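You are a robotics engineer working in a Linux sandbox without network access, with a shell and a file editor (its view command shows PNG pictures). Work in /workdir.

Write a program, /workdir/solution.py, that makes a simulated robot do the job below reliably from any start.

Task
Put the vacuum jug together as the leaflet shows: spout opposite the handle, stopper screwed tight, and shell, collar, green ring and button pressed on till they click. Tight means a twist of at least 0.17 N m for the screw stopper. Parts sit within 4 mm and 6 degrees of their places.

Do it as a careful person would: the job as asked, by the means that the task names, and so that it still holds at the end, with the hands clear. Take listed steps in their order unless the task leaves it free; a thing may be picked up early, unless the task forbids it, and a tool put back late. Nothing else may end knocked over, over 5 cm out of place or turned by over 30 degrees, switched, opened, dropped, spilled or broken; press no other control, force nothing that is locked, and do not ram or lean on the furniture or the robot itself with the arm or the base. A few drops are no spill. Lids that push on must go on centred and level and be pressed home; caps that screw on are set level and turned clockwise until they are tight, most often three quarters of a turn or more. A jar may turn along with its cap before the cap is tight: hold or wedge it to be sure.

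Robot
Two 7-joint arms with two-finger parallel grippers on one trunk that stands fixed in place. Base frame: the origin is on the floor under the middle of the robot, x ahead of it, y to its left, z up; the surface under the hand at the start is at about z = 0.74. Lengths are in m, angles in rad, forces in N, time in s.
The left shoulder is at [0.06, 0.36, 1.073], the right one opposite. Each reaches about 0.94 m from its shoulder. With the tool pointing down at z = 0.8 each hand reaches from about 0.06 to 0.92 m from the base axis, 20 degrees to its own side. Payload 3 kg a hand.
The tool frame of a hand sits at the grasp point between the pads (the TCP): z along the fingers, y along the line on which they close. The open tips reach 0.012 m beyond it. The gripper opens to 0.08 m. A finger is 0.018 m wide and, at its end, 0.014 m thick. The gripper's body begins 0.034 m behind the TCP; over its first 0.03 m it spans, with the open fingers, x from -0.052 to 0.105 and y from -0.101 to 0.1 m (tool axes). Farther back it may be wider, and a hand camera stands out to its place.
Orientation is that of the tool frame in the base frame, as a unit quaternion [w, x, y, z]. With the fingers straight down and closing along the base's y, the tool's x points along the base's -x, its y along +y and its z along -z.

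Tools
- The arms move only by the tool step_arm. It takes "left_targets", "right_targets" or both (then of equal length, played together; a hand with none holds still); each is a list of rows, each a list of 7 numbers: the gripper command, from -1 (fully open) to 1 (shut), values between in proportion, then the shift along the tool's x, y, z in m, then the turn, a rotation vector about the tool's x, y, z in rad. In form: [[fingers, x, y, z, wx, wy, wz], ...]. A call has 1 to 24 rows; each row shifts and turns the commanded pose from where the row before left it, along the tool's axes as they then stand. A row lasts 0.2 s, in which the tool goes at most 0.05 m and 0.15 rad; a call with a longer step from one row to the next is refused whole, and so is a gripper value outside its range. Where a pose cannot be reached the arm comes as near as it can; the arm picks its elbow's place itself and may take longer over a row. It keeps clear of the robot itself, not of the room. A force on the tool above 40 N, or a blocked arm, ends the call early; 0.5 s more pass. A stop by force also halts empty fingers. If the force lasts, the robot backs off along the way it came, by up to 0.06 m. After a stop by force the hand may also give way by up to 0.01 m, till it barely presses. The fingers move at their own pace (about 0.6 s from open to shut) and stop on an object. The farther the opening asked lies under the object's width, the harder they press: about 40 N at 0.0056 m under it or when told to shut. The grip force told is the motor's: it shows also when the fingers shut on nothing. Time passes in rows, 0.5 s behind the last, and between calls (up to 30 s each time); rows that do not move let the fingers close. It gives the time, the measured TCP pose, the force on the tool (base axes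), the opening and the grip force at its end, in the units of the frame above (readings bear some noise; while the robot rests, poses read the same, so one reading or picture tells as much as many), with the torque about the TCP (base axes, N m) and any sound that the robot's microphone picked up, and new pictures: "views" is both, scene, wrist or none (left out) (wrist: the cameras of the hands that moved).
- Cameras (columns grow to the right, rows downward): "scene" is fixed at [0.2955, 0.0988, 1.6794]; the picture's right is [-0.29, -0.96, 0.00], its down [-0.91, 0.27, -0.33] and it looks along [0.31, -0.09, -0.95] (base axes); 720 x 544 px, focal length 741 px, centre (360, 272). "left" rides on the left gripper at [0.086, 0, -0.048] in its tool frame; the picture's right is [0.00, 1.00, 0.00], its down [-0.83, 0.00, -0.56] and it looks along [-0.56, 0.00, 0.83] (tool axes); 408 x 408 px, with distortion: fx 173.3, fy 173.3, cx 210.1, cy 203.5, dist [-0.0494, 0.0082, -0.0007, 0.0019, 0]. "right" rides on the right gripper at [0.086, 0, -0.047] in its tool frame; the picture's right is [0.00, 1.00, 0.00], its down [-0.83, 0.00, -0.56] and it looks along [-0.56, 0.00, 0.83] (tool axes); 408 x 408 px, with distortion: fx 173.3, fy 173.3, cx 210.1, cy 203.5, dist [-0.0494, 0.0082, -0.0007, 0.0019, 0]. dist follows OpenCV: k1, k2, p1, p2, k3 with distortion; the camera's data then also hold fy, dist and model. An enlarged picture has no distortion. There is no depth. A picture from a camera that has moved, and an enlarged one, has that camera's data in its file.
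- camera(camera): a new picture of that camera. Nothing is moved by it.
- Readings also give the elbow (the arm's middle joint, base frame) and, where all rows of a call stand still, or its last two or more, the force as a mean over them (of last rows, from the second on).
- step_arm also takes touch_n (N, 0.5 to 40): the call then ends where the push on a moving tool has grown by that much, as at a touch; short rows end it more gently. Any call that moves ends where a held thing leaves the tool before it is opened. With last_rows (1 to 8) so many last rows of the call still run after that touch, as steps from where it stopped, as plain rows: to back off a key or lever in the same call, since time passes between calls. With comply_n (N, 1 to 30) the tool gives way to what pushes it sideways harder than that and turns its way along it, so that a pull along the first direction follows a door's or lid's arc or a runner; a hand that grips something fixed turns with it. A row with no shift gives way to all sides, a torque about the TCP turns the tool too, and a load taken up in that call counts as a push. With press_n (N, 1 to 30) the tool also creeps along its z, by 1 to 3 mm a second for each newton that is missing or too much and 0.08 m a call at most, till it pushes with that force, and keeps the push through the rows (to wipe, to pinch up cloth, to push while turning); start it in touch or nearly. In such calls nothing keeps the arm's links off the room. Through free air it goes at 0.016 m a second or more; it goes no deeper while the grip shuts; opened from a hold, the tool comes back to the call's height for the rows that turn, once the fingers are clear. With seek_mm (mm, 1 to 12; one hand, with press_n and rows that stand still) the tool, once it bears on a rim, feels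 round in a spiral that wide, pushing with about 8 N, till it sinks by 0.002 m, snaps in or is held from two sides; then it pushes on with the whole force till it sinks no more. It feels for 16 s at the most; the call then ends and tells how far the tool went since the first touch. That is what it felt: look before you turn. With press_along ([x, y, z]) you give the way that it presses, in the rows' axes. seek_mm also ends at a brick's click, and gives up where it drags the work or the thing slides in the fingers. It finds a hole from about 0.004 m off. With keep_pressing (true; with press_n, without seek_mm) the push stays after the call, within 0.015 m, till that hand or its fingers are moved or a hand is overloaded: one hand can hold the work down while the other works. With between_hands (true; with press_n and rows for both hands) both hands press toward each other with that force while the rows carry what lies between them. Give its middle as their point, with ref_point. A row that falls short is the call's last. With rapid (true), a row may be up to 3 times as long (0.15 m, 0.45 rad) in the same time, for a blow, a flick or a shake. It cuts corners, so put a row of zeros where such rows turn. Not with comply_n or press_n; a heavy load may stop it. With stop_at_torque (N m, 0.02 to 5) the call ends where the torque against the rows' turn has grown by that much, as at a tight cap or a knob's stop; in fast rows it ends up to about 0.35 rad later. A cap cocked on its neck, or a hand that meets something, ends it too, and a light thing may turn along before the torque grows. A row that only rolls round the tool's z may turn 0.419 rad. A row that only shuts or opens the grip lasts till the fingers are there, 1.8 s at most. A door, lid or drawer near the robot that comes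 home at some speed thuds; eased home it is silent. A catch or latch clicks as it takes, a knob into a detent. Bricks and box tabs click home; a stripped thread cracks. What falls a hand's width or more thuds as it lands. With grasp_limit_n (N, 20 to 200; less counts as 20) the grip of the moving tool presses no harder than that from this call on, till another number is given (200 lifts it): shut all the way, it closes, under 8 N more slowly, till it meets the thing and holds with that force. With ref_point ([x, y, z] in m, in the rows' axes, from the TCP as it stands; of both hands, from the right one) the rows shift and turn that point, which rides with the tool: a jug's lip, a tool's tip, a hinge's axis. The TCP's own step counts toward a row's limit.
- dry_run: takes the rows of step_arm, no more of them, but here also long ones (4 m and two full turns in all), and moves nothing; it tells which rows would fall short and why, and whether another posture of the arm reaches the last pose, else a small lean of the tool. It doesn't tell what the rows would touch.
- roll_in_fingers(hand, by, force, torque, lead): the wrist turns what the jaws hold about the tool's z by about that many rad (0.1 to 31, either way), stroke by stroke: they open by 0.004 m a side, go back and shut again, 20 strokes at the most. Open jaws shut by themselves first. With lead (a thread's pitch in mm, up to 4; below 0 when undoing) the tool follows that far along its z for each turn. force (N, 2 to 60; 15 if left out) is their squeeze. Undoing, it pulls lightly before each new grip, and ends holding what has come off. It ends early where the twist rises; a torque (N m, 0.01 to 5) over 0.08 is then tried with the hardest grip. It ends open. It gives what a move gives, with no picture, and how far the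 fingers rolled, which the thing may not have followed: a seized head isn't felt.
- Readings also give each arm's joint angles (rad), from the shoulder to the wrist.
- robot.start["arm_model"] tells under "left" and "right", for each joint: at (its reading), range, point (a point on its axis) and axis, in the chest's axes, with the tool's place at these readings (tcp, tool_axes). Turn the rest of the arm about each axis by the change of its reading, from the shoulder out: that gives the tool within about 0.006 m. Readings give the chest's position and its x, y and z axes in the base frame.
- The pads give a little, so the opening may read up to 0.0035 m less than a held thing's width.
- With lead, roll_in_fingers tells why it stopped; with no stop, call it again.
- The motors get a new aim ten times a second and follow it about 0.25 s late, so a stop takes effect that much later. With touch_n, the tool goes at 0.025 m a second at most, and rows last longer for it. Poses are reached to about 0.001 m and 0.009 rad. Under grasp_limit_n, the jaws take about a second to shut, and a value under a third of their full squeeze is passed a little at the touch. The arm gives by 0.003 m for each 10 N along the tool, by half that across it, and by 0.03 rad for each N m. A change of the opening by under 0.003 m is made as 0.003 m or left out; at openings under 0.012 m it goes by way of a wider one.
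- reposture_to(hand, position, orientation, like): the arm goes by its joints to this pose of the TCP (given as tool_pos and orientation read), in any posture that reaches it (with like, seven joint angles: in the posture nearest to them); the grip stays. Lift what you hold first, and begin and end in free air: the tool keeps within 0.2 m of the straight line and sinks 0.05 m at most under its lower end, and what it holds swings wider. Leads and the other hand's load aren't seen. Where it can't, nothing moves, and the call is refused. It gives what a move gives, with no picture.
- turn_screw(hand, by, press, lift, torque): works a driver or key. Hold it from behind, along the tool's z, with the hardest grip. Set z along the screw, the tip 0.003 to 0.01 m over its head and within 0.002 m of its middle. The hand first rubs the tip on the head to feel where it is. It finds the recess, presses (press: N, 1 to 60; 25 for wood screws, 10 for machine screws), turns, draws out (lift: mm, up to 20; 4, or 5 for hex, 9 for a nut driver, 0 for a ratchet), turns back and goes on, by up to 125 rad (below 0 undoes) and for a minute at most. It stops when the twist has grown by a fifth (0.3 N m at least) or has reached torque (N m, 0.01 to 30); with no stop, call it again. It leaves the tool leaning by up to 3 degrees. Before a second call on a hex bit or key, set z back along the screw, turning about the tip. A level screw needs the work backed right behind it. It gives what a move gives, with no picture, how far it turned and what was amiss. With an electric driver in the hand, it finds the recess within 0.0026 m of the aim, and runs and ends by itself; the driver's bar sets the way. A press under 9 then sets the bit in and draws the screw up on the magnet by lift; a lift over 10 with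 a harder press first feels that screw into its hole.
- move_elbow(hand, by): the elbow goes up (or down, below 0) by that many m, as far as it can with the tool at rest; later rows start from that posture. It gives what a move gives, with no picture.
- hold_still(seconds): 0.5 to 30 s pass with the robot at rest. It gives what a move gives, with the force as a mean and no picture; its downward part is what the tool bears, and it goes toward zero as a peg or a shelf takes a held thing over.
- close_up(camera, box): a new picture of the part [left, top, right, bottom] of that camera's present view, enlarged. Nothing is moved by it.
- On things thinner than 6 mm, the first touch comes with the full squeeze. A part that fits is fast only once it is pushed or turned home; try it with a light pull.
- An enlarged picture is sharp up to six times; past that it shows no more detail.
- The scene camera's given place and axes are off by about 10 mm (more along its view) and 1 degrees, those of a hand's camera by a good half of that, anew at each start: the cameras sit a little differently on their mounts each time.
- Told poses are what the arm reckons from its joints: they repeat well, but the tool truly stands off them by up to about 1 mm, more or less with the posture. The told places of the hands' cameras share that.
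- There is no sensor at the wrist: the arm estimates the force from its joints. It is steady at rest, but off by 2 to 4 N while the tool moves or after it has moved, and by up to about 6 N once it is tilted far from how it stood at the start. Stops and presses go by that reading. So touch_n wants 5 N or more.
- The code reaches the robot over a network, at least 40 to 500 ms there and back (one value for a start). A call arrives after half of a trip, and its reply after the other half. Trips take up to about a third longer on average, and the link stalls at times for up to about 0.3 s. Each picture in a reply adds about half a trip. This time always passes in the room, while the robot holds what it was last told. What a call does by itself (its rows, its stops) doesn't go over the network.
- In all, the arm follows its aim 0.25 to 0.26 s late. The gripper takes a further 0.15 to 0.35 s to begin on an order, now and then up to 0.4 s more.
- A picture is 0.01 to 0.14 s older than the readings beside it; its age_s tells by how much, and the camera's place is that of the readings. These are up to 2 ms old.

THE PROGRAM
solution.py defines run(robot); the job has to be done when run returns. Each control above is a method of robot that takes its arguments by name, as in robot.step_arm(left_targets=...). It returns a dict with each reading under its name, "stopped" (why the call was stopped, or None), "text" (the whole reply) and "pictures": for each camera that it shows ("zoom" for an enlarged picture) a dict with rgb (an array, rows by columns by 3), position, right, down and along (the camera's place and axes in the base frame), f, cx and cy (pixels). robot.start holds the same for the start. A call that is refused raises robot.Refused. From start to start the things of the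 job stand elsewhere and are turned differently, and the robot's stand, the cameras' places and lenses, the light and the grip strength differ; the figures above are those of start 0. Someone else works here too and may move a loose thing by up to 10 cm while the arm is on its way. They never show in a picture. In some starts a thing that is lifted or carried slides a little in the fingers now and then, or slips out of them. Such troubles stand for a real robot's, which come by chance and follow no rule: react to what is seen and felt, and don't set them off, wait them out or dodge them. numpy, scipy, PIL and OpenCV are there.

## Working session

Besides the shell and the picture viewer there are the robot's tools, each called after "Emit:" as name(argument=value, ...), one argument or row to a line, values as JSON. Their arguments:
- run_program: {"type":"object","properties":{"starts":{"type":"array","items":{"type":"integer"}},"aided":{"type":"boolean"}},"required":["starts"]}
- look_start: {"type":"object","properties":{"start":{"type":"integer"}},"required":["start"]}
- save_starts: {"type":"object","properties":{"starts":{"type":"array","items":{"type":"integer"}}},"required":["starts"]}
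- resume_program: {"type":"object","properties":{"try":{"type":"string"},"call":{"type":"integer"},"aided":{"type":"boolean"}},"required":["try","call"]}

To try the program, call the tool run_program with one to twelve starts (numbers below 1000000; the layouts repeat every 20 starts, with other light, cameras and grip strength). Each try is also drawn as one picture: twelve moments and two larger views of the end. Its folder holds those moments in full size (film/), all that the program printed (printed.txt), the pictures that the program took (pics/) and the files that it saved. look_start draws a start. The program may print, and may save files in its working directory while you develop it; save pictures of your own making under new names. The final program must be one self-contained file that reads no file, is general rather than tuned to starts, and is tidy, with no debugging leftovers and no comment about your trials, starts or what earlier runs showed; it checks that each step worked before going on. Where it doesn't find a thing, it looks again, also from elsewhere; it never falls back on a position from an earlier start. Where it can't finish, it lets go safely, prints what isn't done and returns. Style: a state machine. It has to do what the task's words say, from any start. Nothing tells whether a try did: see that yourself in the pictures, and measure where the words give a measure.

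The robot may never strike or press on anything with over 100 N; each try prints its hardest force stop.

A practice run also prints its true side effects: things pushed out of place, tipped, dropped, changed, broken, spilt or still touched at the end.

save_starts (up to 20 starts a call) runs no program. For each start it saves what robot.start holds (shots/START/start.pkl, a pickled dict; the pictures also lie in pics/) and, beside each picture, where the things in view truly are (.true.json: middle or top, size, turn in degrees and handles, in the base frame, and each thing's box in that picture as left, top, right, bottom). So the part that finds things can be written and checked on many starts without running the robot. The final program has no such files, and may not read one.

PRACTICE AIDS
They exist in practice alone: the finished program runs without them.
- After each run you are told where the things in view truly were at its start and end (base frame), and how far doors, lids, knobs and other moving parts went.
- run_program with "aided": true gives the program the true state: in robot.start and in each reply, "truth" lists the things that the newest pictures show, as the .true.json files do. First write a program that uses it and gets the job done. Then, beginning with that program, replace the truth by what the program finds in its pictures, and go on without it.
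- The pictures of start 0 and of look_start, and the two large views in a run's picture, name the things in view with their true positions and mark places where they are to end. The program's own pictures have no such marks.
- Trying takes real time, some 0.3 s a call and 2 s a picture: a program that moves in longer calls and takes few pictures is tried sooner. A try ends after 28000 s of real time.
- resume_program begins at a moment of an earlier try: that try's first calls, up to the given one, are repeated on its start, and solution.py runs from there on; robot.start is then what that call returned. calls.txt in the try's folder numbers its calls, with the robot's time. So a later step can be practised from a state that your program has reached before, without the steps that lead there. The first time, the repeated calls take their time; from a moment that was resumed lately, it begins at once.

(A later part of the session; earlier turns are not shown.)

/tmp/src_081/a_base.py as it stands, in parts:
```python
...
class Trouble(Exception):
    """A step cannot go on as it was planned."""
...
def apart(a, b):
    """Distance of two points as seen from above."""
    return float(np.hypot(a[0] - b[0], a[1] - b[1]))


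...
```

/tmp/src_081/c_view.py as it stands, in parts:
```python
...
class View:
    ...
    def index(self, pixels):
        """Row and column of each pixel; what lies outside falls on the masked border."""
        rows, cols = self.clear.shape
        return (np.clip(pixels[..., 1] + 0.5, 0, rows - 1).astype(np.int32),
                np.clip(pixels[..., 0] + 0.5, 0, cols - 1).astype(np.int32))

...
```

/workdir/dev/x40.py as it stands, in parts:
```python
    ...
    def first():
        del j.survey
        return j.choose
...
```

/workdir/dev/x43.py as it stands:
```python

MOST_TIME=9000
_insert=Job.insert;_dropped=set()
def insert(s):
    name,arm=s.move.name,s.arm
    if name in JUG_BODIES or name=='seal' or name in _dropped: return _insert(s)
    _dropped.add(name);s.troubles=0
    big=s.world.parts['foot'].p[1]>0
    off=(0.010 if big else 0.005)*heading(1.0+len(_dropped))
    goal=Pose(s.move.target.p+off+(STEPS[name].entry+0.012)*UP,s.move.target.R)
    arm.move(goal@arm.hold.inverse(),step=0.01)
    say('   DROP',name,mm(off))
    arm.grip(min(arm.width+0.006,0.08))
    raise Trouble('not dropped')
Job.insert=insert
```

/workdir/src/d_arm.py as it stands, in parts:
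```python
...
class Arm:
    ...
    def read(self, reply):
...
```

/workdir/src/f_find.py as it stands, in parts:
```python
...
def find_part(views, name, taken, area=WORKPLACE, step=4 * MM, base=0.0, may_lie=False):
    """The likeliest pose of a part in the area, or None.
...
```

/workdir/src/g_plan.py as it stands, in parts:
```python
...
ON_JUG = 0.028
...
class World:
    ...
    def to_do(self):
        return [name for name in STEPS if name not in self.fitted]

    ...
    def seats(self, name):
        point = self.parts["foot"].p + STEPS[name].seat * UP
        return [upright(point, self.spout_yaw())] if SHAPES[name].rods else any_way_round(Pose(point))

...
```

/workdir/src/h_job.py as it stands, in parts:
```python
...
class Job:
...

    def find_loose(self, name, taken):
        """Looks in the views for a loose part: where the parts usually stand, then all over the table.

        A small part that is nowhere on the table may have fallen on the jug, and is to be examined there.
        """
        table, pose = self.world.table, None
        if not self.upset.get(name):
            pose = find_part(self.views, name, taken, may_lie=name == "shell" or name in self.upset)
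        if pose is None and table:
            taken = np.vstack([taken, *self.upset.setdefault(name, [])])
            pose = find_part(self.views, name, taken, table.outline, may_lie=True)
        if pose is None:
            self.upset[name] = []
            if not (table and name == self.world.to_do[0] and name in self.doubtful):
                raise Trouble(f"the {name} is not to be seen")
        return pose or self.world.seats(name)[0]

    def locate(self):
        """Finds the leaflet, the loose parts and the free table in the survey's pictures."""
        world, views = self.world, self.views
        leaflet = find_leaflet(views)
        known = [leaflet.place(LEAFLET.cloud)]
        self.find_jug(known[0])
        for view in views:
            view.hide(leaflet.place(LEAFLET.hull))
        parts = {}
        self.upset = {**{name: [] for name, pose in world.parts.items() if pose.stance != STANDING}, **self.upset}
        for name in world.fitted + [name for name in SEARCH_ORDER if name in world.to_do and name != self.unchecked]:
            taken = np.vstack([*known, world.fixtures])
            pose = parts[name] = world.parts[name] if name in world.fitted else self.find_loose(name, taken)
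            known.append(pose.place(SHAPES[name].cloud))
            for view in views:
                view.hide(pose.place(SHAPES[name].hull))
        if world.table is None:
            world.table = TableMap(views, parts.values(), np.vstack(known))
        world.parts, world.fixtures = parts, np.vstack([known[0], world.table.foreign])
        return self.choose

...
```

```bash
cd /workdir && cat dev/t46.py; ls runs/091_start313; grep -n -E "DROP|perch|stance|not where|locate" runs/091_start313/log.txt | cut -c1-260 | head -60
```

```text
import pickle,glob,numpy as np,sys,cv2,importlib.util
sys.dont_write_bytecode=True
src=''.join(open(f).read() for f in sorted(glob.glob('/workdir/src/[a-h]_*.py')));S=type(sys)('s');exec(src,S.__dict__)
def load(d):
    V=pickle.load(open(d+'/views.pkl','rb'))[:8];st=pickle.load(open(sorted(glob.glob(d+'/state_*.pkl'))[0],'rb'))
    views=[]
    for v in V:
        a=st['arms'][v['hand']=='right'];cam=S.Camera.__new__(S.Camera);cam.fix=S.Pose(*a[0]);cam.mount=S.Pose(*a[1])
        p=dict(v['pic']);p['rgb']=cv2.imdecode(p['rgb'],1);views.append(S.View(p,cam,v['opening']));views[-1].rgb=p['rgb']
    parts={k:S.Pose(*x) for k,x in st['parts'].items()}
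    lf=S.find_leaflet(views);known=[lf.place(S.LEAFLET.cloud)]+[p.place(S.SHAPES[k].cloud) for k,p in parts.items()]
    for v in views:
        v.hide(lf.place(S.LEAFLET.hull))
        for k,p in parts.items():
            if k!='foot': v.hide(p.place(S.SHAPES[k].hull))
        v.hide(parts['foot'].place(S.SHAPES['foot'].hull))
    return views,parts,np.vstack(known)
if __name__=='__main__':
    views,parts,known=load(sys.argv[1]);t=S.TableMap(views,parts.values(),known);print(t.outline,len(t.foreign))
    import itertools
    among=np.vstack([S.line(a.p,b.p,.01) for a,b in itertools.combinations(parts.values(),2)]);among[:,2]=.74
    plain=[t.like_table(v,among) for v in views]
    b,s=t.votes(views,plain,0.);b2,s2=t.votes(views,plain,.085)
    im=lambda x:cv2.resize(np.dstack([(x*255).astype(np.uint8)]*3)[::-1,::-1],(435,300))
    top=np.hstack([im(b/np.maximum(s,1)),im(b2/np.maximum(s2,1)),im(np.minimum(s/4,1))])
    row=[]
    for v,m in list(zip(views,plain))[4:]:
        x=v.rgb.copy()
        if m is not None: x[m&(v.clear>0),1]=200
        row.append(cv2.resize(x,(326,326)))
    bot=np.hstack(row);cv2.imwrite('/workdir/v/tm.png',np.vstack([top[:,:1304],bot])[...,::-1])
calls.txt
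film
film.png
joints.pkl
log.txt
pics
printed.txt
solution.py
state_066.pkl
state_092.pkl
state_103.pkl
state_141.pkl
state_164.pkl
state_187.pkl
state_213.pkl
state_240.pkl
state_262.pkl
state_285.pkl
state_308.pkl
state_335.pkl
state_358.pkl
state_384.pkl
state_406.pkl
state_429.pkl
views.pkl
5:locate c66 t105
28:   DROP cushion [-2.1  4.5  0. ]
36:locate c141 t249
40:!! examine: the cushion is not where it was thought to be
43:locate c164 t310
47:!! examine: the cushion is not where it was thought to be
50:locate c187 t368
54:!! examine: the cushion is not where it was thought to be
58:locate c213 t434
62:!! examine: the cushion is not where it was thought to be
67:locate c240 t502
71:!! examine: the cushion is not where it was thought to be
74:locate c262 t562
78:!! examine: the cushion is not where it was thought to be
81:locate c285 t620
85:!! examine: the cushion is not where it was thought to be
89:locate c308 t680
93:!! examine: the cushion is not where it was thought to be
97:locate c335 t746
101:!! examine: the cushion is not where it was thought to be
104:locate c358 t804
108:!! examine: the cushion is not where it was thought to be
112:locate c384 t868
116:!! examine: the cushion is not where it was thought to be
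119:locate c406 t924
123:!! examine: the cushion is not where it was thought to be
126:locate c429 t980
130:!! examine: the cushion is not where it was thought to be
```

```bash
cd /workdir && sed -n 20,75p runs/091_start313/log.txt | cut -c1-330; cat dev/spy.py | head -90
```

```text
choose c92 t177
approach c92 t177 cushion right fits gap 17 lean 0.00
   measure cushion [1.  1.4 0.5] z0.5 tilt 0.000 q 0.98 0.98 0.68 0.98 0.81 v32
   descend 35.1 short -0.4 F1.0
   hold [-0.  -0.  -0.1] [-0. -0.  0.] w40.6 q 0.47 v33
carry c102 t195
aim c103 t195 cushion right fits gap 23 lean 0.00
   measure foot [-0.6  0.5  0.2] z0.2 tilt 0.000 q 0.88 0.88 0.79 0.88 0.70 v35
   DROP cushion [-2.1  4.5  0. ]
!! insert: the cushion has left the fingers
recover c110 t206
inspect c113 t210
   measure cushion None q 0.25 0.25 0.23 v36
!! inspect: the cushion is not to be seen in the jug
recover c116 t213
survey c119 t217
locate c141 t249
    foot[538 -96] seal[536  79] ring[ 482 -428] butt[731 -21] cush[1023 -745] shel[456 285]/ line[664 143] coll[395  21] stop[ 425 -128] bask[ 454 -281]
choose c141 t249
examine c141 t249
!! examine: the cushion is not where it was thought to be
recover c141 t249
survey c143 t281
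locate c164 t310
    foot[538 -96] seal[536  78] ring[ 482 -428] butt[731 -21] cush[1066 -353]/ shel[456 285]/ line[664 143] coll[395  21] stop[ 425 -128] bask[ 455 -281]
choose c164 t310
examine c164 t310
!! examine: the cushion is not where it was thought to be
recover c164 t310
survey c166 t340
locate c187 t368
    foot[538 -96] seal[536  78] ring[ 483 -428] butt[732 -22] cush[ 840 -720] shel[456 285]/ line[664 142] coll[395  21] stop[ 426 -128] bask[ 455 -281]
choose c187 t368
examine c187 t368
!! examine: the cushion is not where it was thought to be
recover c187 t368
survey c189 t401
   UNWIND left [0.44 0.6  1.23] [-0.53 -0.34 -0.02  2.03 -0.    1.46 -0.05]
locate c213 t434
    foot[538 -96] seal[536  79] ring[ 481 -428] butt[730 -21] cush[ 839 -774]/ shel[456 286]/ line[664 143] coll[394  22] stop[ 425 -128] bask[ 454 -281]
choose c213 t434
examine c213 t434
!! examine: the cushion is not where it was thought to be
recover c213 t434
survey c215 t465
   UNWIND right [ 0.44 -0.6   1.23] [-0.53 -0.35 -0.02  2.03 -0.01  1.45 -0.04]
   UNWIND left [0.49 0.23 1.23] [ 0.28 -0.38  0.02  2.07 -0.01  1.4   0.3 ]
locate c240 t502
    foot[538 -96] seal[536  78] ring[ 482 -428] butt[731 -21] cush[ 984 -610]/ shel[456 285]/ line[664 143] coll[395  21] stop[ 425 -128] bask[ 455 -281]
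choose c240 t502
examine c240 t502
!! examine: the cushion is not where it was thought to be
recover c240 t502
survey c242 t533
locate c262 t562
    foot[538 -96] seal[536  78] ring[ 483 -428] butt[732 -22] cush[1096 -586] shel[456 285]/ line[664 142] coll[395  21] stop[ 425 -128] bask[ 455 -282]

# ---------------------------------------------------------------- dev spy
import pickle, time as _time, traceback
np.set_printoptions(suppress=True, precision=2, linewidth=200)
_out=open('log.txt','w')
def say(*a): print(*a,file=_out,flush=True)
def mm(v): return (np.asarray(v)*1e3).round(1)
class Spy:
    def __init__(s,robot): s.robot=robot;s.start=robot.start;s.n=0;s.Refused=robot.Refused;s.t=0;s.pic=None
    def __getattr__(s,k):
        def call(**a):
            s.n+=1;o=getattr(s.robot,k)(**a);s.t=o.get('t',s.t)
            for h in ('left','right'):
                if k!='dry_run' and (h+'_targets' in a or a.get('hand')==h): _joints.append((s.n,h,o[h+'_tool_pos'],o[h+'_orientation'],o[h+'_elbow'],o[h+'_joint angles']))
            if o.get('pictures'): s.pic=list(o['pictures'].values())[0]
            odd=[l[:230] for l in o['text'].split('\n') if not l.startswith(('left_','right_','left ','right ','chest','t:','stops so far'))]
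            if k=='move_elbow': pass
            elif k=='dry_run':
                if 'every row is in reach' not in o['text']: say('      # DRY',s.n,o['text'][:400])
            elif k not in('close_up','camera') and odd:
                h='left' if 'left_targets' in a else 'right';say('      #',s.n,'touch' if 'changed by as much' in odd[0] and len(odd)==1 else [x.replace('; the commanded pose is now the measured one','') for x in odd],'z%.1f F%.1f w%.1f'%(o[h+'_tool_pos'][2]*1e3-740,o[h+'_force'][2],o[h+'_grip_width']*1e3))
            return o
        return call
_views=[];_q=[];_joints=[]
_view=Arm.view
def view(s,picture):
    v=_view(s,picture);v.idx=len(_views)
    _views.append(dict(pic={k:(cv2.imencode('.jpg',x,[1,97,cv2.IMWRITE_JPEG_SAMPLING_FACTOR,cv2.IMWRITE_JPEG_SAMPLING_FACTOR_444])[1] if k=='rgb' else x) for k,x in picture.items()},hand=s.side,opening=s.opening,call=s.robot.n,
        fix=(s.camera.fix.p,s.camera.fix.R),mount=(s.camera.mount.p,s.camera.mount.R),held=s.part and (s.part,s.hold.p.copy(),s.hold.R)))
    return v
Arm.view=view
_look=Arm.look_at
def look_at(s,shape,pose,margin):
    v=_look(s,shape,pose,margin);_views[-1].update(name=[k for k,x in SHAPES.items() if x.outline is shape.outline][0],zone=shape.zone,pose=(pose.p,pose.R));return v
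Arm.look_at=look_at
_fit=fit
def fit(*a,**k):
    r=_fit(*a,**k);_q.append(r[1]);return r
def wrapm(cls,name,before=None,after=None):
    f=getattr(cls,name)
    def g(s,*a,**k):
        del _q[:];b=before and before(s,*a,**k);r=f(s,*a,**k)
        if after: after(s,b,r,*a,**k)
        return r
    g.__name__=name;setattr(cls,name,g)
def qs(n=4): return 'q '+' '.join('%.2f'%x for x in _q[-n:])+' v%d'%(len(_views)-1)
wrapm(Job,'measure',None,lambda s,b,r,sh,g,*a:say('   measure',_views[-1]['name'],r and '%s z%.1f tilt %.3f'%(mm(r.p-g.p),r.p[2]*1e3-740,r.tilt),qs(5)))
wrapm(Job,'measure_yaw',None,lambda s,b,r,n,g,*a:say('   yaw',n,'%.1f d%.1f'%(np.degrees(r.yaw),np.degrees(wrap(r.yaw-g.yaw))),qs(2)))
wrapm(Job,'measure_hold',lambda s:s.arm.hold,lambda s,b,r:say('   hold',mm(s.arm.hold.place(CLOSE[s.arm.part].middle)-b.place(CLOSE[s.arm.part].middle)),mm(turn_of(s.arm.hold.R@b.R.T)),'w%.1f'%(s.arm.opening*1e3),qs(3)))
wrapm(Job,'line_up',None,lambda s,b,r,g:say('   lined',mm(s.arm.part_pose.p-g.p),mm(s.arm.part_pose.axis-g.axis)[:2]))
_play=Arm.play
def play(s,rows,**o):
    _play(s,rows,**o)
    if o.get('keep_pressing'): _out.write(' %.2f/%.1f/%.0f'%(s.twist,s.pose.p[2]*1e3-740,s.push))
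Arm.play=play
wrapm(Arm,"unwind",None,lambda s,b,r,g:say('   UNWIND',s.side,s.pose.p,np.round(s.joints,2)))
wrapm(Job,'let_go',lambda s:s.robot.n,lambda s,b,r:say('   letgo calls',s.robot.n-b,'w%.1f of %.1f'%(s.arm.opening*1e3,s.arm.width*1e3)))
wrapm(Job,'grip_anew',None,lambda s,b,r,g:say('   regrip w%.1f'%(s.arm.opening*1e3),mm(s.arm.pose.p-g.p)))
wrapm(Job,'push_home',lambda s,m:(s.robot.n,s.arm.pose.p[2]),lambda s,b,r,m:say('   push',s.robot.n-b[0],'dz',mm(s.arm.pose.p[2]-b[1]),s.latched-s.latched_before,'F%.1f'%s.arm.push))
_desc=Arm.descend
def descend(s,d,st):
    r=_desc(s,d,st);say('   descend',mm(d),'short',mm(r),'F%.1f'%s.push);return r
Arm.descend=descend
_cal=calibrate
def calibrate(cam,views,foot):
    r=_cal(cam,views,foot);say('   cal',mm(cam.fix.p),mm(turn_of(cam.fix.R)),mm(r[0].p),r[1],'of',len(views),qs(len(views)));return r
_fs=find_stance
def find_stance(views,name,middle):
    p,q=_fs(views,name,middle);say('   stance',name,'tilt %.2f q %.2f'%(p.tilt,q),mm(p.place(SHAPES[name].middle)),'yaw %.0f'%np.degrees(p.yaw),'v%d'%(len(_views)-1));return p,q
_fp=find_perch
def find_perch(views,name,seat):
    t=_time.process_time();p,q=_fp(views,name,seat);say('   perch',name,'tilt %.2f q %.2f'%(p.tilt,q),mm(p.p-seat),'n%d v%d %.0fs'%(len(views),len(_views)-1,_time.process_time()-t));return p,q
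def pk(x): return (x.p,x.R)
def dump(s):
    w=s.world;m=s.move
    pickle.dump(dict(n=s.robot.n,parts={k:pk(p) for k,p in w.parts.items()},fitted=w.fitted,fixtures=w.fixtures,table=w.table and {k:v for k,v in w.table.__dict__.items() if k!='cells'},arm=s.arms.index(s.arm),
      move=m and (m.name,s.arms.index(m.arm),pk(m.hold),m.target and pk(m.target),m.kind,m.gap),unchecked=s.unchecked,extra=dict(upset=s.upset,troubles=s.troubles,twists=s.twists,latched_before=s.latched_before),heard=[a.heard for a in s.arms],
      arms=[(pk(a.camera.fix),pk(a.camera.mount),a.fingers,a.bias,a.part,pk(a.hold)) for a in s.arms]),open('state_%03d.pkl'%s.robot.n,'wb'))
def enter(name):
    def f(s):
        m=s.move
        say('%s c%d t%.0f'%(name,s.robot.n,s.robot.t),*([m.name,m.arm.side,'fits' if m.kind==FIT else m.kind+str(m.target.p[:2]),'gap %d'%(m.gap*1e3),'lean %.2f'%np.arccos(np.clip(-m.hold.axis[2],-1,1))] if name in('approach','aim','set_aside') else []))
        if name in('choose','aim'): dump(s)
    return f
for _n in 'survey calibrate locate examine hand_over seek_jug choose approach drag haul carry set_aside aim sleeve insert press screw release inspect mend recover finish'.split():
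    wrapm(Job,_n,enter(_n),(lambda s,b,r:say('   ',' '.join('%s%s%s'%(k[:4],mm(p.place(SHAPES[k].middle)[:2]).round().astype(int),'/'*int(p.tilt>.5)) for k,p in s.world.parts.items()))) if _n=='locate' else None)
_print=print
def print(*a,**k):
    _print(*a,**k)
    if not k: say('!!',*a)
```

```bash
cd /workdir && python3 - <<'E'
p='src/h_job.py';s=open(p).read()
a=s.index('    def find_loose(');b=s.index('    def locate(')
s=s[:a]+'''    def find_loose(self, name, taken):
        """Looks in the views for a loose part: where the parts usually stand, then all over the table.

        A small part that has gone missing may have fallen on the jug, and is to be examined there first.
        """
        world, pose = self.world, None
        if not self.upset.get(name):
            pose = find_part(self.views, name, taken, may_lie=name == "shell" or name in self.upset)
        if pose is None and world.table:
            in_vain = self.upset.setdefault(name, [])
            if name == world.to_do[0] and name in self.doubtful:
                seat = world.seats(name)[0]
                if all(apart(spot, seat.p) > ON_JUG for spot in in_vain):
                    return seat
            pose = find_part(self.views, name, np.vstack([taken, *in_vain]), world.table.outline, may_lie=True)
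        if pose is None:
            self.upset[name] = []
            raise Trouble(f"the {name} is not to be seen")
        return pose

'''+s[b:]
open(p,'w').write(s)
E
python3 dev/mk.py h dev/spy.py dev/x43.py; cat src/g_plan.py
```

```text
# ---------------------------------------------------------------- planning

# The leaflet's steps in their order.
#   onto:    the part of the jug that this one is aimed at
#   seat:    the height of its base in the finished jug
#   rest:    how far above the seat the hand stops before it presses, screws or lets go
#   entry:   how far above the seat it first meets the jug
#   grasp:   the height of the tool's centre over its base while it is held
#   side:    how far beside its axis that is; the seal is fitted by its wall, so that it stays round
#   width:   its width there
#   squeeze: the grip's force (N)
#   pusher:  for a part that clicks, the opening at which the fingertips bear on it from above
Step = namedtuple("Step", "onto seat rest entry grasp side width squeeze pusher")
STEPS = {
    "cushion": Step("foot", 0.005, 0.0, 0.006, 0.019, 0.0, 0.0432, 20, None),
    "liner": Step("foot", 0.021, 0.0, 0.013, 0.157, 0.0, 0.044, 40, None),
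    "shell": Step("liner", 0.016, 0.001, 0.018, 0.1675, 0.0, 0.052, 200, 0.056),
    "seal": Step("liner", 0.179, 0.0, 0.006, 0.0185, 0.018, 0.0132, 20, None),
    "collar": Step("seal", 0.170, 0.001, 0.023, 0.036, 0.0, 0.06, 200, 0.04),
    "basket": Step("collar", 0.143, 0.0045, 0.075, 0.086, 0.0, 0.008, 20, None),
    "stopper": Step("collar", 0.198, 0.006, 0.028, 0.034, 0.0, 0.0512, 200, None),
    "ring": Step("stopper", 0.234, 0.001, 0.008, 0.0145, 0.0, 0.047, 200, 0.03),
    "button": Step("ring", 0.233, 0.001, 0.009, 0.0245, 0.0, 0.028, 200, 0.0),
}
JUG_BODIES = ("foot", "liner", "shell")
LEANS = (0.0, -0.2, -0.33, -0.42, -0.48, -0.6, -0.7)
TIGHT, SAFE, ROOMY = 0.002, 0.007, 0.016
PAD = 0.006
WIDEST_IN_FOOT = 0.052
ARMS_REACH = 0.75
ON_JUG = 0.028

# One arm takes a part, holds it so (its pose in the tool's frame) and brings it to the target:
#   FIT:   to its seat in the jug
#   ASIDE: upright to a free spot
#   SHIFT: still lying to a spot where it can be swung upright
#   DRAG:  along the table to where it can be picked up
#   HAUL:  with the whole jug under it, away from a part that lies too close
Move = namedtuple("Move", "kind name arm hold target gap")
FIT, ASIDE, SHIFT, DRAG, HAUL = "fit", "aside", "shift", "drag", "haul"


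def seat_height(name):
    return STEPS[name].seat if name in STEPS else 0.0


def grasp_height(name, pose):
    if pose.stance == STANDING:
        return STEPS[name].grasp
    return TIPPED[name][min(TIPPED[name], key=lambda tilt: abs(tilt - pose.tilt))]


def grasp_width(kind, name):
    """The seal is held across its middle when it is only moved, since its bore may cling to a finger."""
    return 2 * SHAPES[name].radius if STEPS[name].side and kind != FIT else STEPS[name].width


def approach_opening(kind, name, pose):
    snug = name == "cushion" or STEPS[name].side and kind == FIT
    return grasp_width(kind, name) + (0.018 if pose.stance == LYING else 0.009 if snug else 0.012)


def slanted(hold):
    return abs(hold.axis[2]) < 0.99


def grasps(kind, name, pose, lean):
    """The tool poses at which a part can be gripped. One that is to be swung upright is taken at a slant."""
    cloud, point = pose.place(SHAPES[name].cloud), pose.place(grasp_height(name, pose) * UP)
    floor = cloud[:, 2].min()
    if pose.stance == LYING:
        drawn_back = Pose([0, 0, -PAD * (name not in JUG_BODIES)])
        tools = [tool_down(point, bearing(pose.axis) + (side < 0) * np.pi, side * share * pose.tilt) @ drawn_back
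                 for share in ((0.0, 0.2, -0.2) if kind == SHIFT else (0.51, 0.35, 0.67)) for side in (1, -1)]
        tools = [pose.turned(roll) @ pose.inverse() @ tool for roll in {lean, -lean} for tool in tools]
    else:
        yaws, side = angles(36), STEPS[name].side * (kind == FIT)
        if name == "collar" and pose.stance == UPSIDE_DOWN:
            yaws = pose.yaw + np.outer([1.57, 1.22, 1.92], [1, -1]).ravel()
        elif name == "collar":
            yaws = pose.yaw + np.add.outer([0, -0.35, 0.35, -0.7, 0.7], [np.pi, 0]).ravel()
        elif name == "shell":
            yaws = pose.yaw + np.outer([1.57, 2.0, 1.1, 2.5, 3.0], [1, -1]).ravel()
        point[2] = max(point[2] - PAD, floor + 2.5 * MM + PAD * np.cos(lean) + 0.009 * np.sin(abs(lean)))
        askew = Pose(point, turn_between(UP, pose.axis * np.sign(pose.axis[2])))
        tools = [askew @ tool_down(np.zeros(3), yaw, lean) @ Pose([0, y, -PAD]) for yaw in yaws for y in {side, -side}]
    tips = box_corners([-0.009, 0.009], np.array([-1, 1]) * (approach_opening(kind, name, pose) / 2 + 0.014), [0.012])
    return [tool for tool in tools
            if ((cloud - tool.p) @ tool.axis).min() > -0.032 and tool.place(tips)[:, 2].min() > floor + MM]


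def pins(name, pose):
    """The tool poses at which the fingertips can pin a part to the table and drag it, and their opening."""
    if name in JUG_BODIES and pose.stance == LYING:
        radius = SHAPES[name].radius
        return [tool_down(pose.place(0.06 * UP) + (0.66 * radius + 0.012) * UP, bearing(pose.axis) + flip, lean)
                for lean in (0.0, 0.15, -0.15, 0.3, -0.3) for flip in (0, np.pi)], 1.52 * radius
    if name == "collar" and pose.stance != LYING:
        return [tool_down(summit(name, pose) + 0.012 * UP, yaw) for yaw in angles(36)], STEPS[name].pusher
    return [], 0.0


def eased(name, target, hold, by):
    """A pose on the table, tipped by so much that the hand which holds the part leans less."""
    way = unit(np.cross((target @ hold.inverse()).axis, -UP))
    return on_table(name, Pose(target.p, turn(by * way) @ target.R)) if by else target


def any_way_round(pose):
    return [Pose(pose.p, turn_z(yaw) @ pose.R) for yaw in angles(18)]


class World:
    """What stands where, and which move comes next. A part that is held or lost has no pose."""

    def __init__(self, arms):
        self.arms = arms
        self.parts = {}
        self.fitted = ["foot"]
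        self.fixtures = np.zeros((0, 3))
        self.table = None
        self.margin = SAFE

    @property
    def to_do(self):
        return [name for name in STEPS if name not in self.fitted]

    @property
    def pressed_on(self):
        return [name for name in self.fitted[1:] if STEPS[name].pusher is not None]

    def obstacles(self, *without):
        return np.vstack([self.fixtures, *(pose.place(SHAPES[name].cloud)
                                           for name, pose in self.parts.items() if name not in without)])

    def place_jug(self, point, yaw=None):
        """Notes where the jug's axis is, and perhaps where its spout points."""
        yaw = self.parts.get("shell", Pose()).yaw if yaw is None else yaw
        for name in self.fitted:
            self.parts[name] = upright([point[0], point[1], TABLE_Z + seat_height(name)], yaw)

    def spout_yaw(self):
        """Where the spout is to point. The handle is kept away from what is still to be picked up."""
        if "shell" in self.fitted:
            return self.parts["shell"].yaw
        around = cKDTree(self.obstacles("foot", "cushion", "liner", "shell")[:, :2])
        return max(angles(24), key=lambda yaw: around.query((self.parts["foot"].p - 0.1 * heading(yaw))[:2])[0])

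    def seats(self, name):
        point = self.parts["foot"].p + STEPS[name].seat * UP
        return [upright(point, self.spout_yaw())] if SHAPES[name].rods else any_way_round(Pose(point))

    def spots(self, name, carriers):
        """Free places on the table to which one of these arms can bring a part, the best first."""
        shape, jug = SHAPES[name], self.parts["foot"].p
        origin = self.parts[name].place(shape.middle) if name in self.parts else jug
        spots = self.table.cells[::4, ::4][self.table.room[::4, ::4] > shape.radius + 0.05]

        def distance(point):
            return np.hypot(*(spots - point).T[:2])

        def in_reach(arms):
            return np.any([distance(arm.shoulder) < ARMS_REACH for arm in arms], 0)

        free = cKDTree(self.obstacles(name)[:, :2]).query(spots[:, :2])[0] - shape.radius
        merit = np.minimum(free, 0.1) + np.minimum(distance(jug) - shape.radius, 0.17)
        fitters = [arm for arm in self.arms if apart(arm.shoulder, jug) < ARMS_REACH]
        merit += 0.1 * (in_reach(fitters) - distance(jug) - distance(origin))
        usable = (free > 0.03) & in_reach(carriers)
        spots = spots[usable][np.argsort(-merit[usable])]
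        for _ in range(12):
            if len(spots):
                yield spots[0]
                spots = spots[distance(spots[0]) > 0.07]

    def destinations(self, move, arm):
        """Where a held part may be set down, the planned place first: the kind of move, targets and least gap."""
        planned = move.kind != FIT and move.target is not None
        if move.kind == FIT:
            yield FIT, self.seats(move.name), 0.0
        if planned:
            yield move.kind, [move.target], SAFE
        for spot in itertools.chain([move.target.p] if planned else [], self.spots(move.name, [arm])):
            yield ASIDE, any_way_round(Pose(spot).at_height(TABLE_Z)), TIGHT
            if move.kind == SHIFT:
                yield SHIFT, any_way_round(Pose(spot, move.target.R).at_height(move.target.p[2])), TIGHT

    def placing(self, kind, name, arm, hold, targets, enough):
        """The move that sets a held part at the best of the targets. A squat part may be let go a little tipped."""
        obstacles, load = self.obstacles(name, *self.fitted * (kind in (FIT, HAUL))), hold.place(SHAPES[name].cloud)
        opening = (arm.width if arm.part == name else grasp_width(kind, name)) + 0.008
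        for by in (0.0, 0.15, 0.3, 0.45) if kind == ASIDE and slanted(hold) and SHAPES[name].height < 0.05 else (0.0,):
            tools = [eased(name, target, hold, by) @ hold.inverse() for target in targets]
            tool, gap = roomiest(arm, tools, opening, obstacles, load, enough)
            if tool:
                break
        return Move(kind, name, arm, hold, tool and tool @ hold, gap)

    def picks(self, kind, name, lean, enough):
        """The ways (arm, hold, gap) to pick a part up, those of the nearer arm first.

        Beside a cushion that lies off centre in the foot, the fingers find room only across that offset.
        """
        pose = self.parts[name]
        offset = (pose.p - self.parts["foot"].p) * [1, 1, 0]
        on_jug = bool(np.linalg.norm(offset) < ON_JUG)
        obstacles, tools = self.obstacles(name, *self.fitted * on_jug), grasps(kind, name, pose, lean)
        if on_jug and name == "cushion":
            across = sorted(tools, key=lambda tool: abs(tool.R[:, 1] @ offset))[:4]
            tools = [Pose(-0.3 * offset) @ tool for tool in across]
        for arm in sorted(self.arms, key=lambda arm: apart(arm.shoulder, pose.p)):
            for choice in [[tool] for tool in tools] if SHAPES[name].rods or pose.stance == LYING else [tools]:
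                tool, gap = roomiest(arm, choice, approach_opening(kind, name, pose), obstacles, None, enough)
                if gap >= self.margin:
                    yield arm, tool.inverse() @ pose, gap

    def transfer(self, kind, name, picks, targets, enough):
        """The roomiest move from one of the picks to one of the targets, or None."""
        best = None
        for arm, hold, gap in picks:
            if best is None or gap > best.gap:
                move = self.placing(kind, name, arm, hold, targets, min(gap, enough))
                if move.gap >= self.margin and (best is None or move.gap > best.gap):
                    best = move._replace(gap=min(gap, move.gap))
            if best and best.gap >= enough:
                break
        return best

    def lifts(self, kind, name):
        """The ways to pick a part up only to set it down again; the hand leans if it must."""
        return next(filter(None, (list(self.picks(kind, name, lean, ROOMY)) for lean in LEANS)), [])

    def relocations(self, name):
        """The moves that leave a part standing at a free spot. If it is upside down, the other hand sets it there."""
        lifts = self.lifts(ASIDE, name)
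        for spot in self.spots(name, {arm for arm, _, _ in lifts}) if lifts else ():
            if self.parts[name].stance == UPSIDE_DOWN:
                arm, hold, gap = max(lifts, key=lambda lift: min(lift[2], ROOMY))
                move = Move(ASIDE, name, arm, hold, upright(spot), gap)
            else:
                move = self.transfer(ASIDE, name, lifts, any_way_round(Pose(spot)), ROOMY)
            if move:
                yield move

    def shifts(self, name):
        """The moves that lay a lying part where there is room to swing it upright."""
        pose = self.parts[name]
        lifts = self.lifts(SHIFT, name) if pose.stance == LYING else []
        for spot in self.spots(name, {arm for arm, _, _ in lifts}) if lifts else ():
            targets = [target for target in any_way_round(Pose(spot, pose.R).at_height(pose.p[2]))
                       if any(gap >= ROOMY for _, _, gap in self.after(name, target).picks(ASIDE, name, 0.0, ROOMY))]
            move = self.transfer(SHIFT, name, lifts, targets, ROOMY)
            if move:
                yield move

    def slides_freely(self, points, stages, obstacles):
        """Whether these points pass the obstacles and stay on the table while they go through the stages."""
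        swept = np.vstack([stage.place(points) for stage in stages])
        around = cKDTree(obstacles[:, :2])
        nearest = min(around.query(points[:, :2])[0].min(), 0.012)
        edge = min(self.table.margin(points).min(), 0.02) - 0.01
        clear = np.isinf(around.query(swept[:, :2], distance_upper_bound=nearest)[0]).all()
        return clear and self.table.margin(swept).min() > edge

    def drags(self, name):
        """The moves that slide and turn a part on the table till it can be picked up, even if it lags behind."""
        pose, obstacles = self.parts[name], self.obstacles(name)
        tools, opening = pins(name, pose)
        starts = [(arm, tool) for tool in tools for arm in self.arms
                  if descent_clearance(arm, tool, opening, obstacles) >= self.margin]
        slides = [np.zeros(3), *(0.07 * heading(way) for way in angles(8))]
        for spin, slide in itertools.product((0.0, 0.7, -0.7, 1.1, -1.1, 1.5, -1.5) * bool(starts), slides):
            pivot = Pose(tools[0].p)
            stages = [Pose(pivot.p + share * slide, turn_z(share * spin)) @ pivot.inverse() for share in (0.35, 0.7, 1)]
            if not self.slides_freely(pose.place(SHAPES[name].cloud[::3]), stages, obstacles):
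                continue
            if not all(any(self.after(name, stage @ pose).picks(ASIDE, name, 0.0, SAFE)) for stage in stages[1:]):
                continue
            for arm, tool in starts:
                if all(descent_clearance(arm, stage @ tool, opening, obstacles) >= self.margin for stage in stages):
                    yield Move(DRAG, name, arm, tool.inverse() @ pose, stages[-1] @ pose, self.margin)
                    break

    def hauls(self, hindered):
        """The moves that take the jug away from a part, once the shell holds it together."""
        for name in [name for name in ("shell", "collar", "stopper") if name in self.fitted][-1:]:
            pose, lifts = self.parts[name], list(self.picks(HAUL, name, 0.0, ROOMY))
            jug = np.vstack([self.parts[part].place(SHAPES[part].cloud[::3]) for part in ("foot", "shell")])
            for swing in (0.0, 0.5, -0.5, 1.0, -1.0, 1.4, -1.4):
                slide = 0.1 * heading(bearing(pose.p - self.parts[hindered].p) + swing)
                stages = [Pose(share * slide) for share in (0.25, 0.5, 0.75, 1)]
                if self.slides_freely(jug, stages, self.obstacles(*self.fitted)):
                    move = self.transfer(HAUL, name, lifts, [Pose(slide) @ pose], ROOMY)
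                    if move:
                        yield move

    def advance(self, name, enough):
        """The move that fits a part, or that stands it up so that it can be fitted; else None."""
        if self.parts[name].stance == STANDING:
            return self.transfer(FIT, name, self.picks(FIT, name, 0.0, enough), self.seats(name), enough)
        moves = itertools.islice(self.relocations(name), 4)
        return next((move for move in moves if self.after(name, move.target).advance(name, self.margin)), None)

    def after(self, name, pose, fitted=False):
        world = copy.copy(self)
        world.parts, world.fitted = {**self.parts, name: pose}, self.fitted + [name] * fitted
        if name in self.fitted:
            world.place_jug(pose.p)
        return world

    def hindrances(self):
        """The steps to come that lack room: 1 if the part can be set aside now, 2 if it can be moved at all, else 3."""
        world, found = self, {}
        for name in self.to_do:
            if not world.advance(name, self.margin):
                otherwise = itertools.chain(self.shifts(name), self.drags(name))
                found[name] = 1 if self.lifts(ASIDE, name) else 2 if any(otherwise) else 3
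            world = world.after(name, world.seats(name)[0], True)
        return found

    def remedy(self, movable):
        """A move that makes room for the steps to come, or None."""
        hindrances = self.hindrances()
        for hindered in hindrances:
            def distance(name):
                return min(apart(self.parts[name].place(SHAPES[name].middle), self.parts[other].p)
                           + 0.05 * (other == "foot") for other in (hindered, "foot"))

            nearest = sorted(movable, key=lambda name: (name != hindered, distance(name)))[:4]
            last_resorts = self.shifts(hindered), self.drags(hindered), self.hauls(hindered)
            for moves in (*map(self.relocations, nearest), *last_resorts):
                for move in itertools.islice(moves, 3):
                    if sum(self.after(move.name, move.target).hindrances().values()) < sum(hindrances.values()):
                        return move
        return None

    def next_move(self):
        for margin in (SAFE, TIGHT):
            self.margin = margin
            move = self.advance(self.to_do[0], ROOMY)
            move = self.remedy(self.to_do[1:] if move else self.to_do) or move
            if move:
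                return move
        raise Trouble(f"there is no room to get at the {self.to_do[0]}")
```

Emit:
run_program(
  starts=[313,305],
)

```text
start 313: the program ran to its end; ended at 1520 s after 888 calls; force stops 0; side effects: none; picture: runs/092_start313/film.png
truly, at the start (base frame, m): jug foot middle [0.541, -0.098, 0.757], turned -11.0 degrees; liner cushion middle [0.589, -0.223, 0.748], turned -177.0 degrees; mirrored flask liner middle [0.664, 0.144, 0.822], turned -57.0 degrees; neck seal middle [0.537, 0.08, 0.747], turned -172.0 degrees; tea leaf basket middle [0.456, -0.281, 0.781], turned 107.0 degrees; steel jug shell middle [0.437, 0.277, 0.781], turned 26.0 degrees; spout collar middle [0.386, 0.022, 0.763], turned 177.0 degrees; screw stopper middle [0.426, -0.127, 0.762], turned 59.0 degrees; marker ring middle [0.653, -0.123, 0.745], turned -76.0 degrees; pouring button middle [0.732, -0.02, 0.751], turned -122.0 degrees; oval serving board middle [0.668, -0.46, 0.832], turned -90.0 degrees; oval serving board middle [0.726, -0.46, 0.832], turned -90.0 degrees; oval serving board middle [0.784, -0.46, 0.832], turned -90.0 degrees; board holder middle [0.754, -0.46, 0.777], turned -90.0 degrees; oval serving board middle [0.842, -0.46, 0.832], turned -90.0 degrees
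truly, at the end (base frame, m): jug foot middle [0.548, -0.146, 0.757], turned -10.0 degrees; tea leaf basket middle [0.555, -0.136, 0.968], turned 129.0 degrees; steel jug shell middle [0.572, -0.143, 0.84], turned -174.0 degrees; spout collar middle [0.538, -0.146, 0.934], turned -175.0 degrees; screw stopper middle [0.426, -0.127, 0.762], turned 59.0 degrees; marker ring middle [0.483, -0.428, 0.745], turned 124.0 degrees; pouring button middle [0.732, -0.02, 0.751], turned -122.0 degrees
aim: the jug is no longer where it was
insert: the cushion has left the fingers
approach: the cushion is no longer where it was
insert: the collar has left the fingers
inspect: the collar is not to be seen in the jug
examine: the collar is not where it was thought to be
insert: the basket has left the fingers
inspect: the basket is not to be seen in the jug
examine: the basket is not where it was thought to be
examine: the basket is not where it was thought to be
examine: the basket is not where it was thought to be
examine: the basket is not where it was thought to be
examine: the basket is not where it was thought to be
examine: the basket is not where it was thought to be
examine: the basket is not where it was thought to be
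examine: the basket is not where it was thought to be
examine: the basket is not where it was thought to be
examine: the basket is not where it was thought to be
examine: the basket is not where it was thought to be
examine: the basket is not where it was thought to be
examine: the basket is not where it was thought to be
Not done: the basket is not fitted.
Not done: the stopper is not fitted.
Not done: the ring is not fitted.
Not done: the button is not fitted.
calls 888 MB 315

start 305: the program ran to its end; ended at 2350 s after 1268 calls; force stops 0; side effects: none; picture: runs/092_start305/film.png
truly, at the start (base frame, m): jug foot middle [0.491, 0.087, 0.757], turned 1.0 degrees; liner cushion middle [0.622, 0.073, 0.748], turned 16.0 degrees; mirrored flask liner middle [0.518, 0.235, 0.822], turned 73.0 degrees; neck seal middle [0.365, 0.09, 0.747], turned -3.0 degrees; tea leaf basket middle [0.39, -0.106, 0.781], turned -142.0 degrees; steel jug shell middle [0.352, 0.226, 0.781], turned 108.0 degrees; spout collar middle [0.547, -0.042, 0.763], turned -179.0 degrees; screw stopper middle [0.449, -0.221, 0.762], turned 120.0 degrees; marker ring middle [0.301, -0.122, 0.745], turned -171.0 degrees; pouring button middle [0.381, 0.026, 0.751], turned 70.0 degrees; oval serving board middle [0.568, -0.46, 0.832], turned -90.0 degrees; oval serving board middle [0.626, -0.46, 0.832], turned -90.0 degrees; oval serving board middle [0.684, -0.46, 0.832], turned -90.0 degrees; oval serving board middle [0.742, -0.46, 0.832], turned -90.0 degrees; board holder middle [0.654, -0.46, 0.777], turned -90.0 degrees; jug leaflet middle [0.82, 0.029, 0.873], turned -75.0 degrees
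truly, at the end (base frame, m): jug foot middle [0.399, 0.12, 0.757], turned -43.0 degrees; steel jug shell middle [0.417, 0.137, 0.84], turned -137.0 degrees; spout collar middle [0.391, 0.114, 0.934], turned -137.0 degrees; screw stopper middle [0.399, 0.12, 0.96], turned 135.0 degrees; marker ring middle [0.399, 0.12, 0.98], turned 142.0 degrees; pouring button middle [0.399, 0.122, 0.992], turned 144.0 degrees; oval serving board middle [0.568, -0.46, 0.832], turned -90.0 degrees; oval serving board middle [0.626, -0.46, 0.832], turned -90.0 degrees
insert: the cushion has left the fingers
inspect: the cushion is not to be seen in the jug
examine: the cushion is not where it was thought to be
pick: the liner has left the fingers
insert: the collar has left the fingers
insert: the basket has left the fingers
insert: the stopper has left the fingers
inspect: the stopper is not to be seen in the jug
examine: the stopper is not where it was thought to be
aim: the jug is no longer where it was
insert: the ring has left the fingers
inspect: the ring is not to be seen in the jug
insert: the button has left the fingers
inspect: the button is not to be seen in the jug
examine: the button is not where it was thought to be
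locate: the button is not to be seen
approach: the button is no longer where it was
approach: the button is no longer where it was
approach: the button is no longer where it was
examine: the button is not where it was thought to be
locate: the button is not to be seen
examine: the button is not where it was thought to be
locate: the button is not to be seen
approach: the button is no longer where it was
examine: the button is not where it was thought to be
locate: the button is not to be seen
approach: the button is no longer where it was
Not done: the button is not fitted.
calls 1268 MB 318
```

```bash
cd /workdir && grep -n -E "DROP|perch|stance|!!|^approach|^examine" runs/092_start313/log.txt | cut -c1-200 | head -70; echo; grep -n -E "DROP|perch|stance|!!|^approach|^examine|measure butt" runs/092_start305/log.txt | cut -c1-200 | head -90
```

```text
8:approach c66 t106 ring right aside[ 0.48 -0.43] gap 17 lean 0.00
21:approach c92 t175 cushion right fits gap 17 lean 0.00
28:!! aim: the jug is no longer where it was
34:   DROP cushion [-2.1  4.5  0. ]
35:!! insert: the cushion has left the fingers
40:approach c137 t245 cushion right fits gap 18 lean 0.00
42:!! approach: the cushion is no longer where it was
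49:examine c171 t293
50:   perch cushion tilt 0.20 q 0.84 [-1.4  6.9  4. ] n3 v56 2s
52:approach c180 t334 cushion right fits gap 26 lean 0.00
70:approach c206 t368 liner left fits gap 30 lean 0.00
88:approach c238 t415 shell left aside[0.46 0.25] gap 30 lean 0.77
100:approach c256 t443 shell left fits gap 30 lean 0.00
132:approach c329 t528 seal left fits gap 30 lean 0.00
153:approach c364 t569 collar left fits gap 30 lean 0.00
161:   DROP collar [-4.9  0.7  0. ]
162:!! insert: the collar has left the fingers
166:!! inspect: the collar is not to be seen in the jug
173:examine c417 t646
174:   stance collar tilt 3.14 q 0.25 [ 421.5 -120.7  763.5] yaw -180 v138
175:!! examine: the collar is not where it was thought to be
181:examine c447 t709
182:   perch collar tilt 0.00 q 0.82 [ 0.8 -0.7  0.4] n3 v149 3s
184:approach c456 t732 collar right fits gap 30 lean 0.00
208:approach c499 t781 basket right fits gap 30 lean 0.00
215:   DROP basket [-3.3 -3.8  0. ]
216:!! insert: the basket has left the fingers
220:!! inspect: the basket is not to be seen in the jug
228:examine c551 t855
229:   stance basket tilt 1.46 q 0.28 [302.2 378.  758.2] yaw 2 v180
230:!! examine: the basket is not where it was thought to be
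238:examine c588 t923
239:   perch basket tilt 1.21 q 0.33 [ 27.9 -44.8  41.1] n3 v191 2s
240:!! examine: the basket is not where it was thought to be
246:examine c617 t971
247:!! examine: the basket is not where it was thought to be
254:examine c642 t1018
255:   stance basket tilt 1.46 q 0.25 [ 620.9 -715.   758.2] yaw 84 v210
256:!! examine: the basket is not where it was thought to be
263:examine c679 t1089
264:!! examine: the basket is not where it was thought to be
270:examine c699 t1130
271:   stance basket tilt 0.00 q 0.22 [ 799.3 -713.9  781.5] yaw -0 v227
272:!! examine: the basket is not where it was thought to be
279:examine c730 t1188
280:!! examine: the basket is not where it was thought to be
288:examine c758 t1241
289:!! examine: the basket is not where it was thought to be
296:examine c784 t1291
297:!! examine: the basket is not where it was thought to be
303:examine c806 t1337
304:   stance basket tilt 1.46 q 0.27 [ 620.3 -715.5  758.2] yaw 85 v262
305:!! examine: the basket is not where it was thought to be
312:examine c842 t1407
313:!! examine: the basket is not where it was thought to be
319:examine c863 t1453
320:!! examine: the basket is not where it was thought to be
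326:examine c884 t1497
327:!! examine: the basket is not where it was thought to be
330:!! Not done: the basket is not fitted.
331:!! Not done: the stopper is not fitted.
332:!! Not done: the ring is not fitted.
333:!! Not done: the button is not fitted.

8:approach c67 t119 cushion left fits gap 17 lean 0.00
15:   DROP cushion [-4.2  9.1  0. ]
16:!! insert: the cushion has left the fingers
20:!! inspect: the cushion is not to be seen in the jug
27:examine c119 t227
28:   stance cushion tilt 1.57 q 0.19 [ 812.5 -398.   761.6] yaw 83 v42
29:!! examine: the cushion is not where it was thought to be
35:examine c151 t306
36:   perch cushion tilt 0.29 q 0.86 [-2.2  8.   6.4] n3 v53 2s
38:approach c158 t337 cushion left fits gap 11 lean 0.00
60:approach c192 t384 liner left fits gap 30 lean 0.00
64:!! pick: the liner has left the fingers
70:approach c224 t436 liner left fits gap 30 lean 0.00
93:approach c265 t519 shell left aside[0.32 0.25] gap 30 lean 0.77
106:approach c287 t554 shell left fits gap 30 lean 0.00
132:approach c339 t633 seal left fits gap 20 lean 0.00
155:approach c376 t700 collar right fits gap 26 lean 0.00
163:   DROP collar [-9.9  1.4  0. ]
164:!! insert: the collar has left the fingers
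169:approach c404 t747 collar left fits gap 30 lean 0.00
191:approach c445 t809 basket right fits gap 30 lean 0.00
198:   DROP basket [-6.5 -7.6  0. ]
199:!! insert: the basket has left the fingers
204:approach c474 t859 stopper right fits gap 26 lean 0.00
211:   DROP stopper [ 2.8 -9.6  0. ]
212:!! insert: the stopper has left the fingers
216:!! inspect: the stopper is not to be seen in the jug
223:examine c528 t946
224:   stance stopper tilt 1.57 q 0.17 [368.3 409.6 765.2] yaw 103 v170
225:!! examine: the stopper is not where it was thought to be
232:examine c563 t1020
233:   perch stopper tilt 0.42 q 0.89 [12.  -4.8 25.8] n3 v181 4s
235:approach c571 t1042 stopper left fits gap 30 lean 0.00
242:!! aim: the jug is no longer where it was
264:approach c676 t1215 ring right fits gap 30 lean 0.00
271:   DROP ring [ 9.6 -2.8  0. ]
273:!! insert: the ring has left the fingers
277:!! inspect: the ring is not to be seen in the jug
284:examine c730 t1311
285:   stance ring tilt 0.00 q 0.94 [623.8  36.8 745.5] yaw -0 v218
287:approach c739 t1336 stopper left haul[0.4  0.12] gap 30 lean 0.00
299:approach c773 t1398 button right aside[ 0.32 -0.05] gap 11 lean 0.42
300:   measure button [ 0.6  1.1 -0.5] z-0.5 tilt 0.000 q 0.98 0.98 0.64 0.97 0.64 v230
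311:examine c792 t1436
312:   stance button tilt 0.00 q 0.95 [323.1 -46.6 750.8] yaw 0 v235
314:approach c799 t1447 ring right fits gap 17 lean 0.00
334:approach c836 t1500 button right fits gap 30 lean 0.00
335:   measure button [-0.2  0.1 -0. ] z-0.0 tilt 0.000 q 0.97 0.97 0.75 0.97 0.86 v247
341:   DROP button [7.5 6.6 0. ]
342:!! insert: the button has left the fingers
345:   measure button None q 0.36 0.35 0.39 0.26 0.30 v252
346:!! inspect: the button is not to be seen in the jug
353:examine c886 t1578
354:   perch button tilt 0.18 q 0.42 [ 1.9 -1.3  6. ] n3 v263 2s
355:!! examine: the button is not where it was thought to be
360:!! locate: the button is not to be seen
367:examine c943 t1690
368:   perch button tilt 0.18 q 0.46 [-0.3  4.7  0.6] n3 v282 2s
370:approach c949 t1709 button left fits gap 30 lean 0.00
371:   measure button None q 0.44 0.45 0.30 0.31 0.30 v284
372:!! approach: the button is no longer where it was
378:examine c976 t1753
379:   perch button tilt 0.09 q 0.50 [1.9 0.4 3.6] n3 v295 2s
381:approach c984 t1779 button left fits gap 30 lean 0.00
382:   measure button None q 0.72 0.36 0.53 0.27 0.23 v297
383:!! approach: the button is no longer where it was
389:examine c1011 t1825
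390:   perch button tilt 0.10 q 0.48 [2.2 2.2 4.2] n3 v308 3s
392:approach c1019 t1851 button left fits gap 30 lean 0.00
393:   measure button None q 0.71 0.30 0.38 0.32 0.30 v310
394:!! approach: the button is no longer where it was
401:examine c1047 t1898
403:   perch button tilt 0.18 q 0.42 [-0.1  4.8  0.5] n3 v321 3s
404:!! examine: the button is not where it was thought to be
409:!! locate: the button is not to be seen
417:examine c1113 t2032
418:   perch button tilt 0.21 q 0.44 [-0.8  5.3  0.7] n3 v340 3s
419:!! examine: the button is not where it was thought to be
424:!! locate: the button is not to be seen
430:examine c1168 t2142
431:   perch button tilt 0.20 q 0.46 [ 3.  -1.3  4.3] n3 v359 3s
433:approach c1175 t2162 button left fits gap 30 lean 0.00
434:   measure button None q 0.52 0.36 0.44 0.28 0.24 v361
435:!! approach: the button is no longer where it was
441:examine c1202 t2206
442:   perch button tilt 0.52 q 0.45 [ 2.7 -4.2  1.2] n3 v372 3s
443:!! examine: the button is not where it was thought to be
447:!! locate: the button is not to be seen
453:examine c1253 t2315
454:   perch button tilt 0.18 q 0.46 [-1.6  4.4  1. ] n3 v391 2s
```

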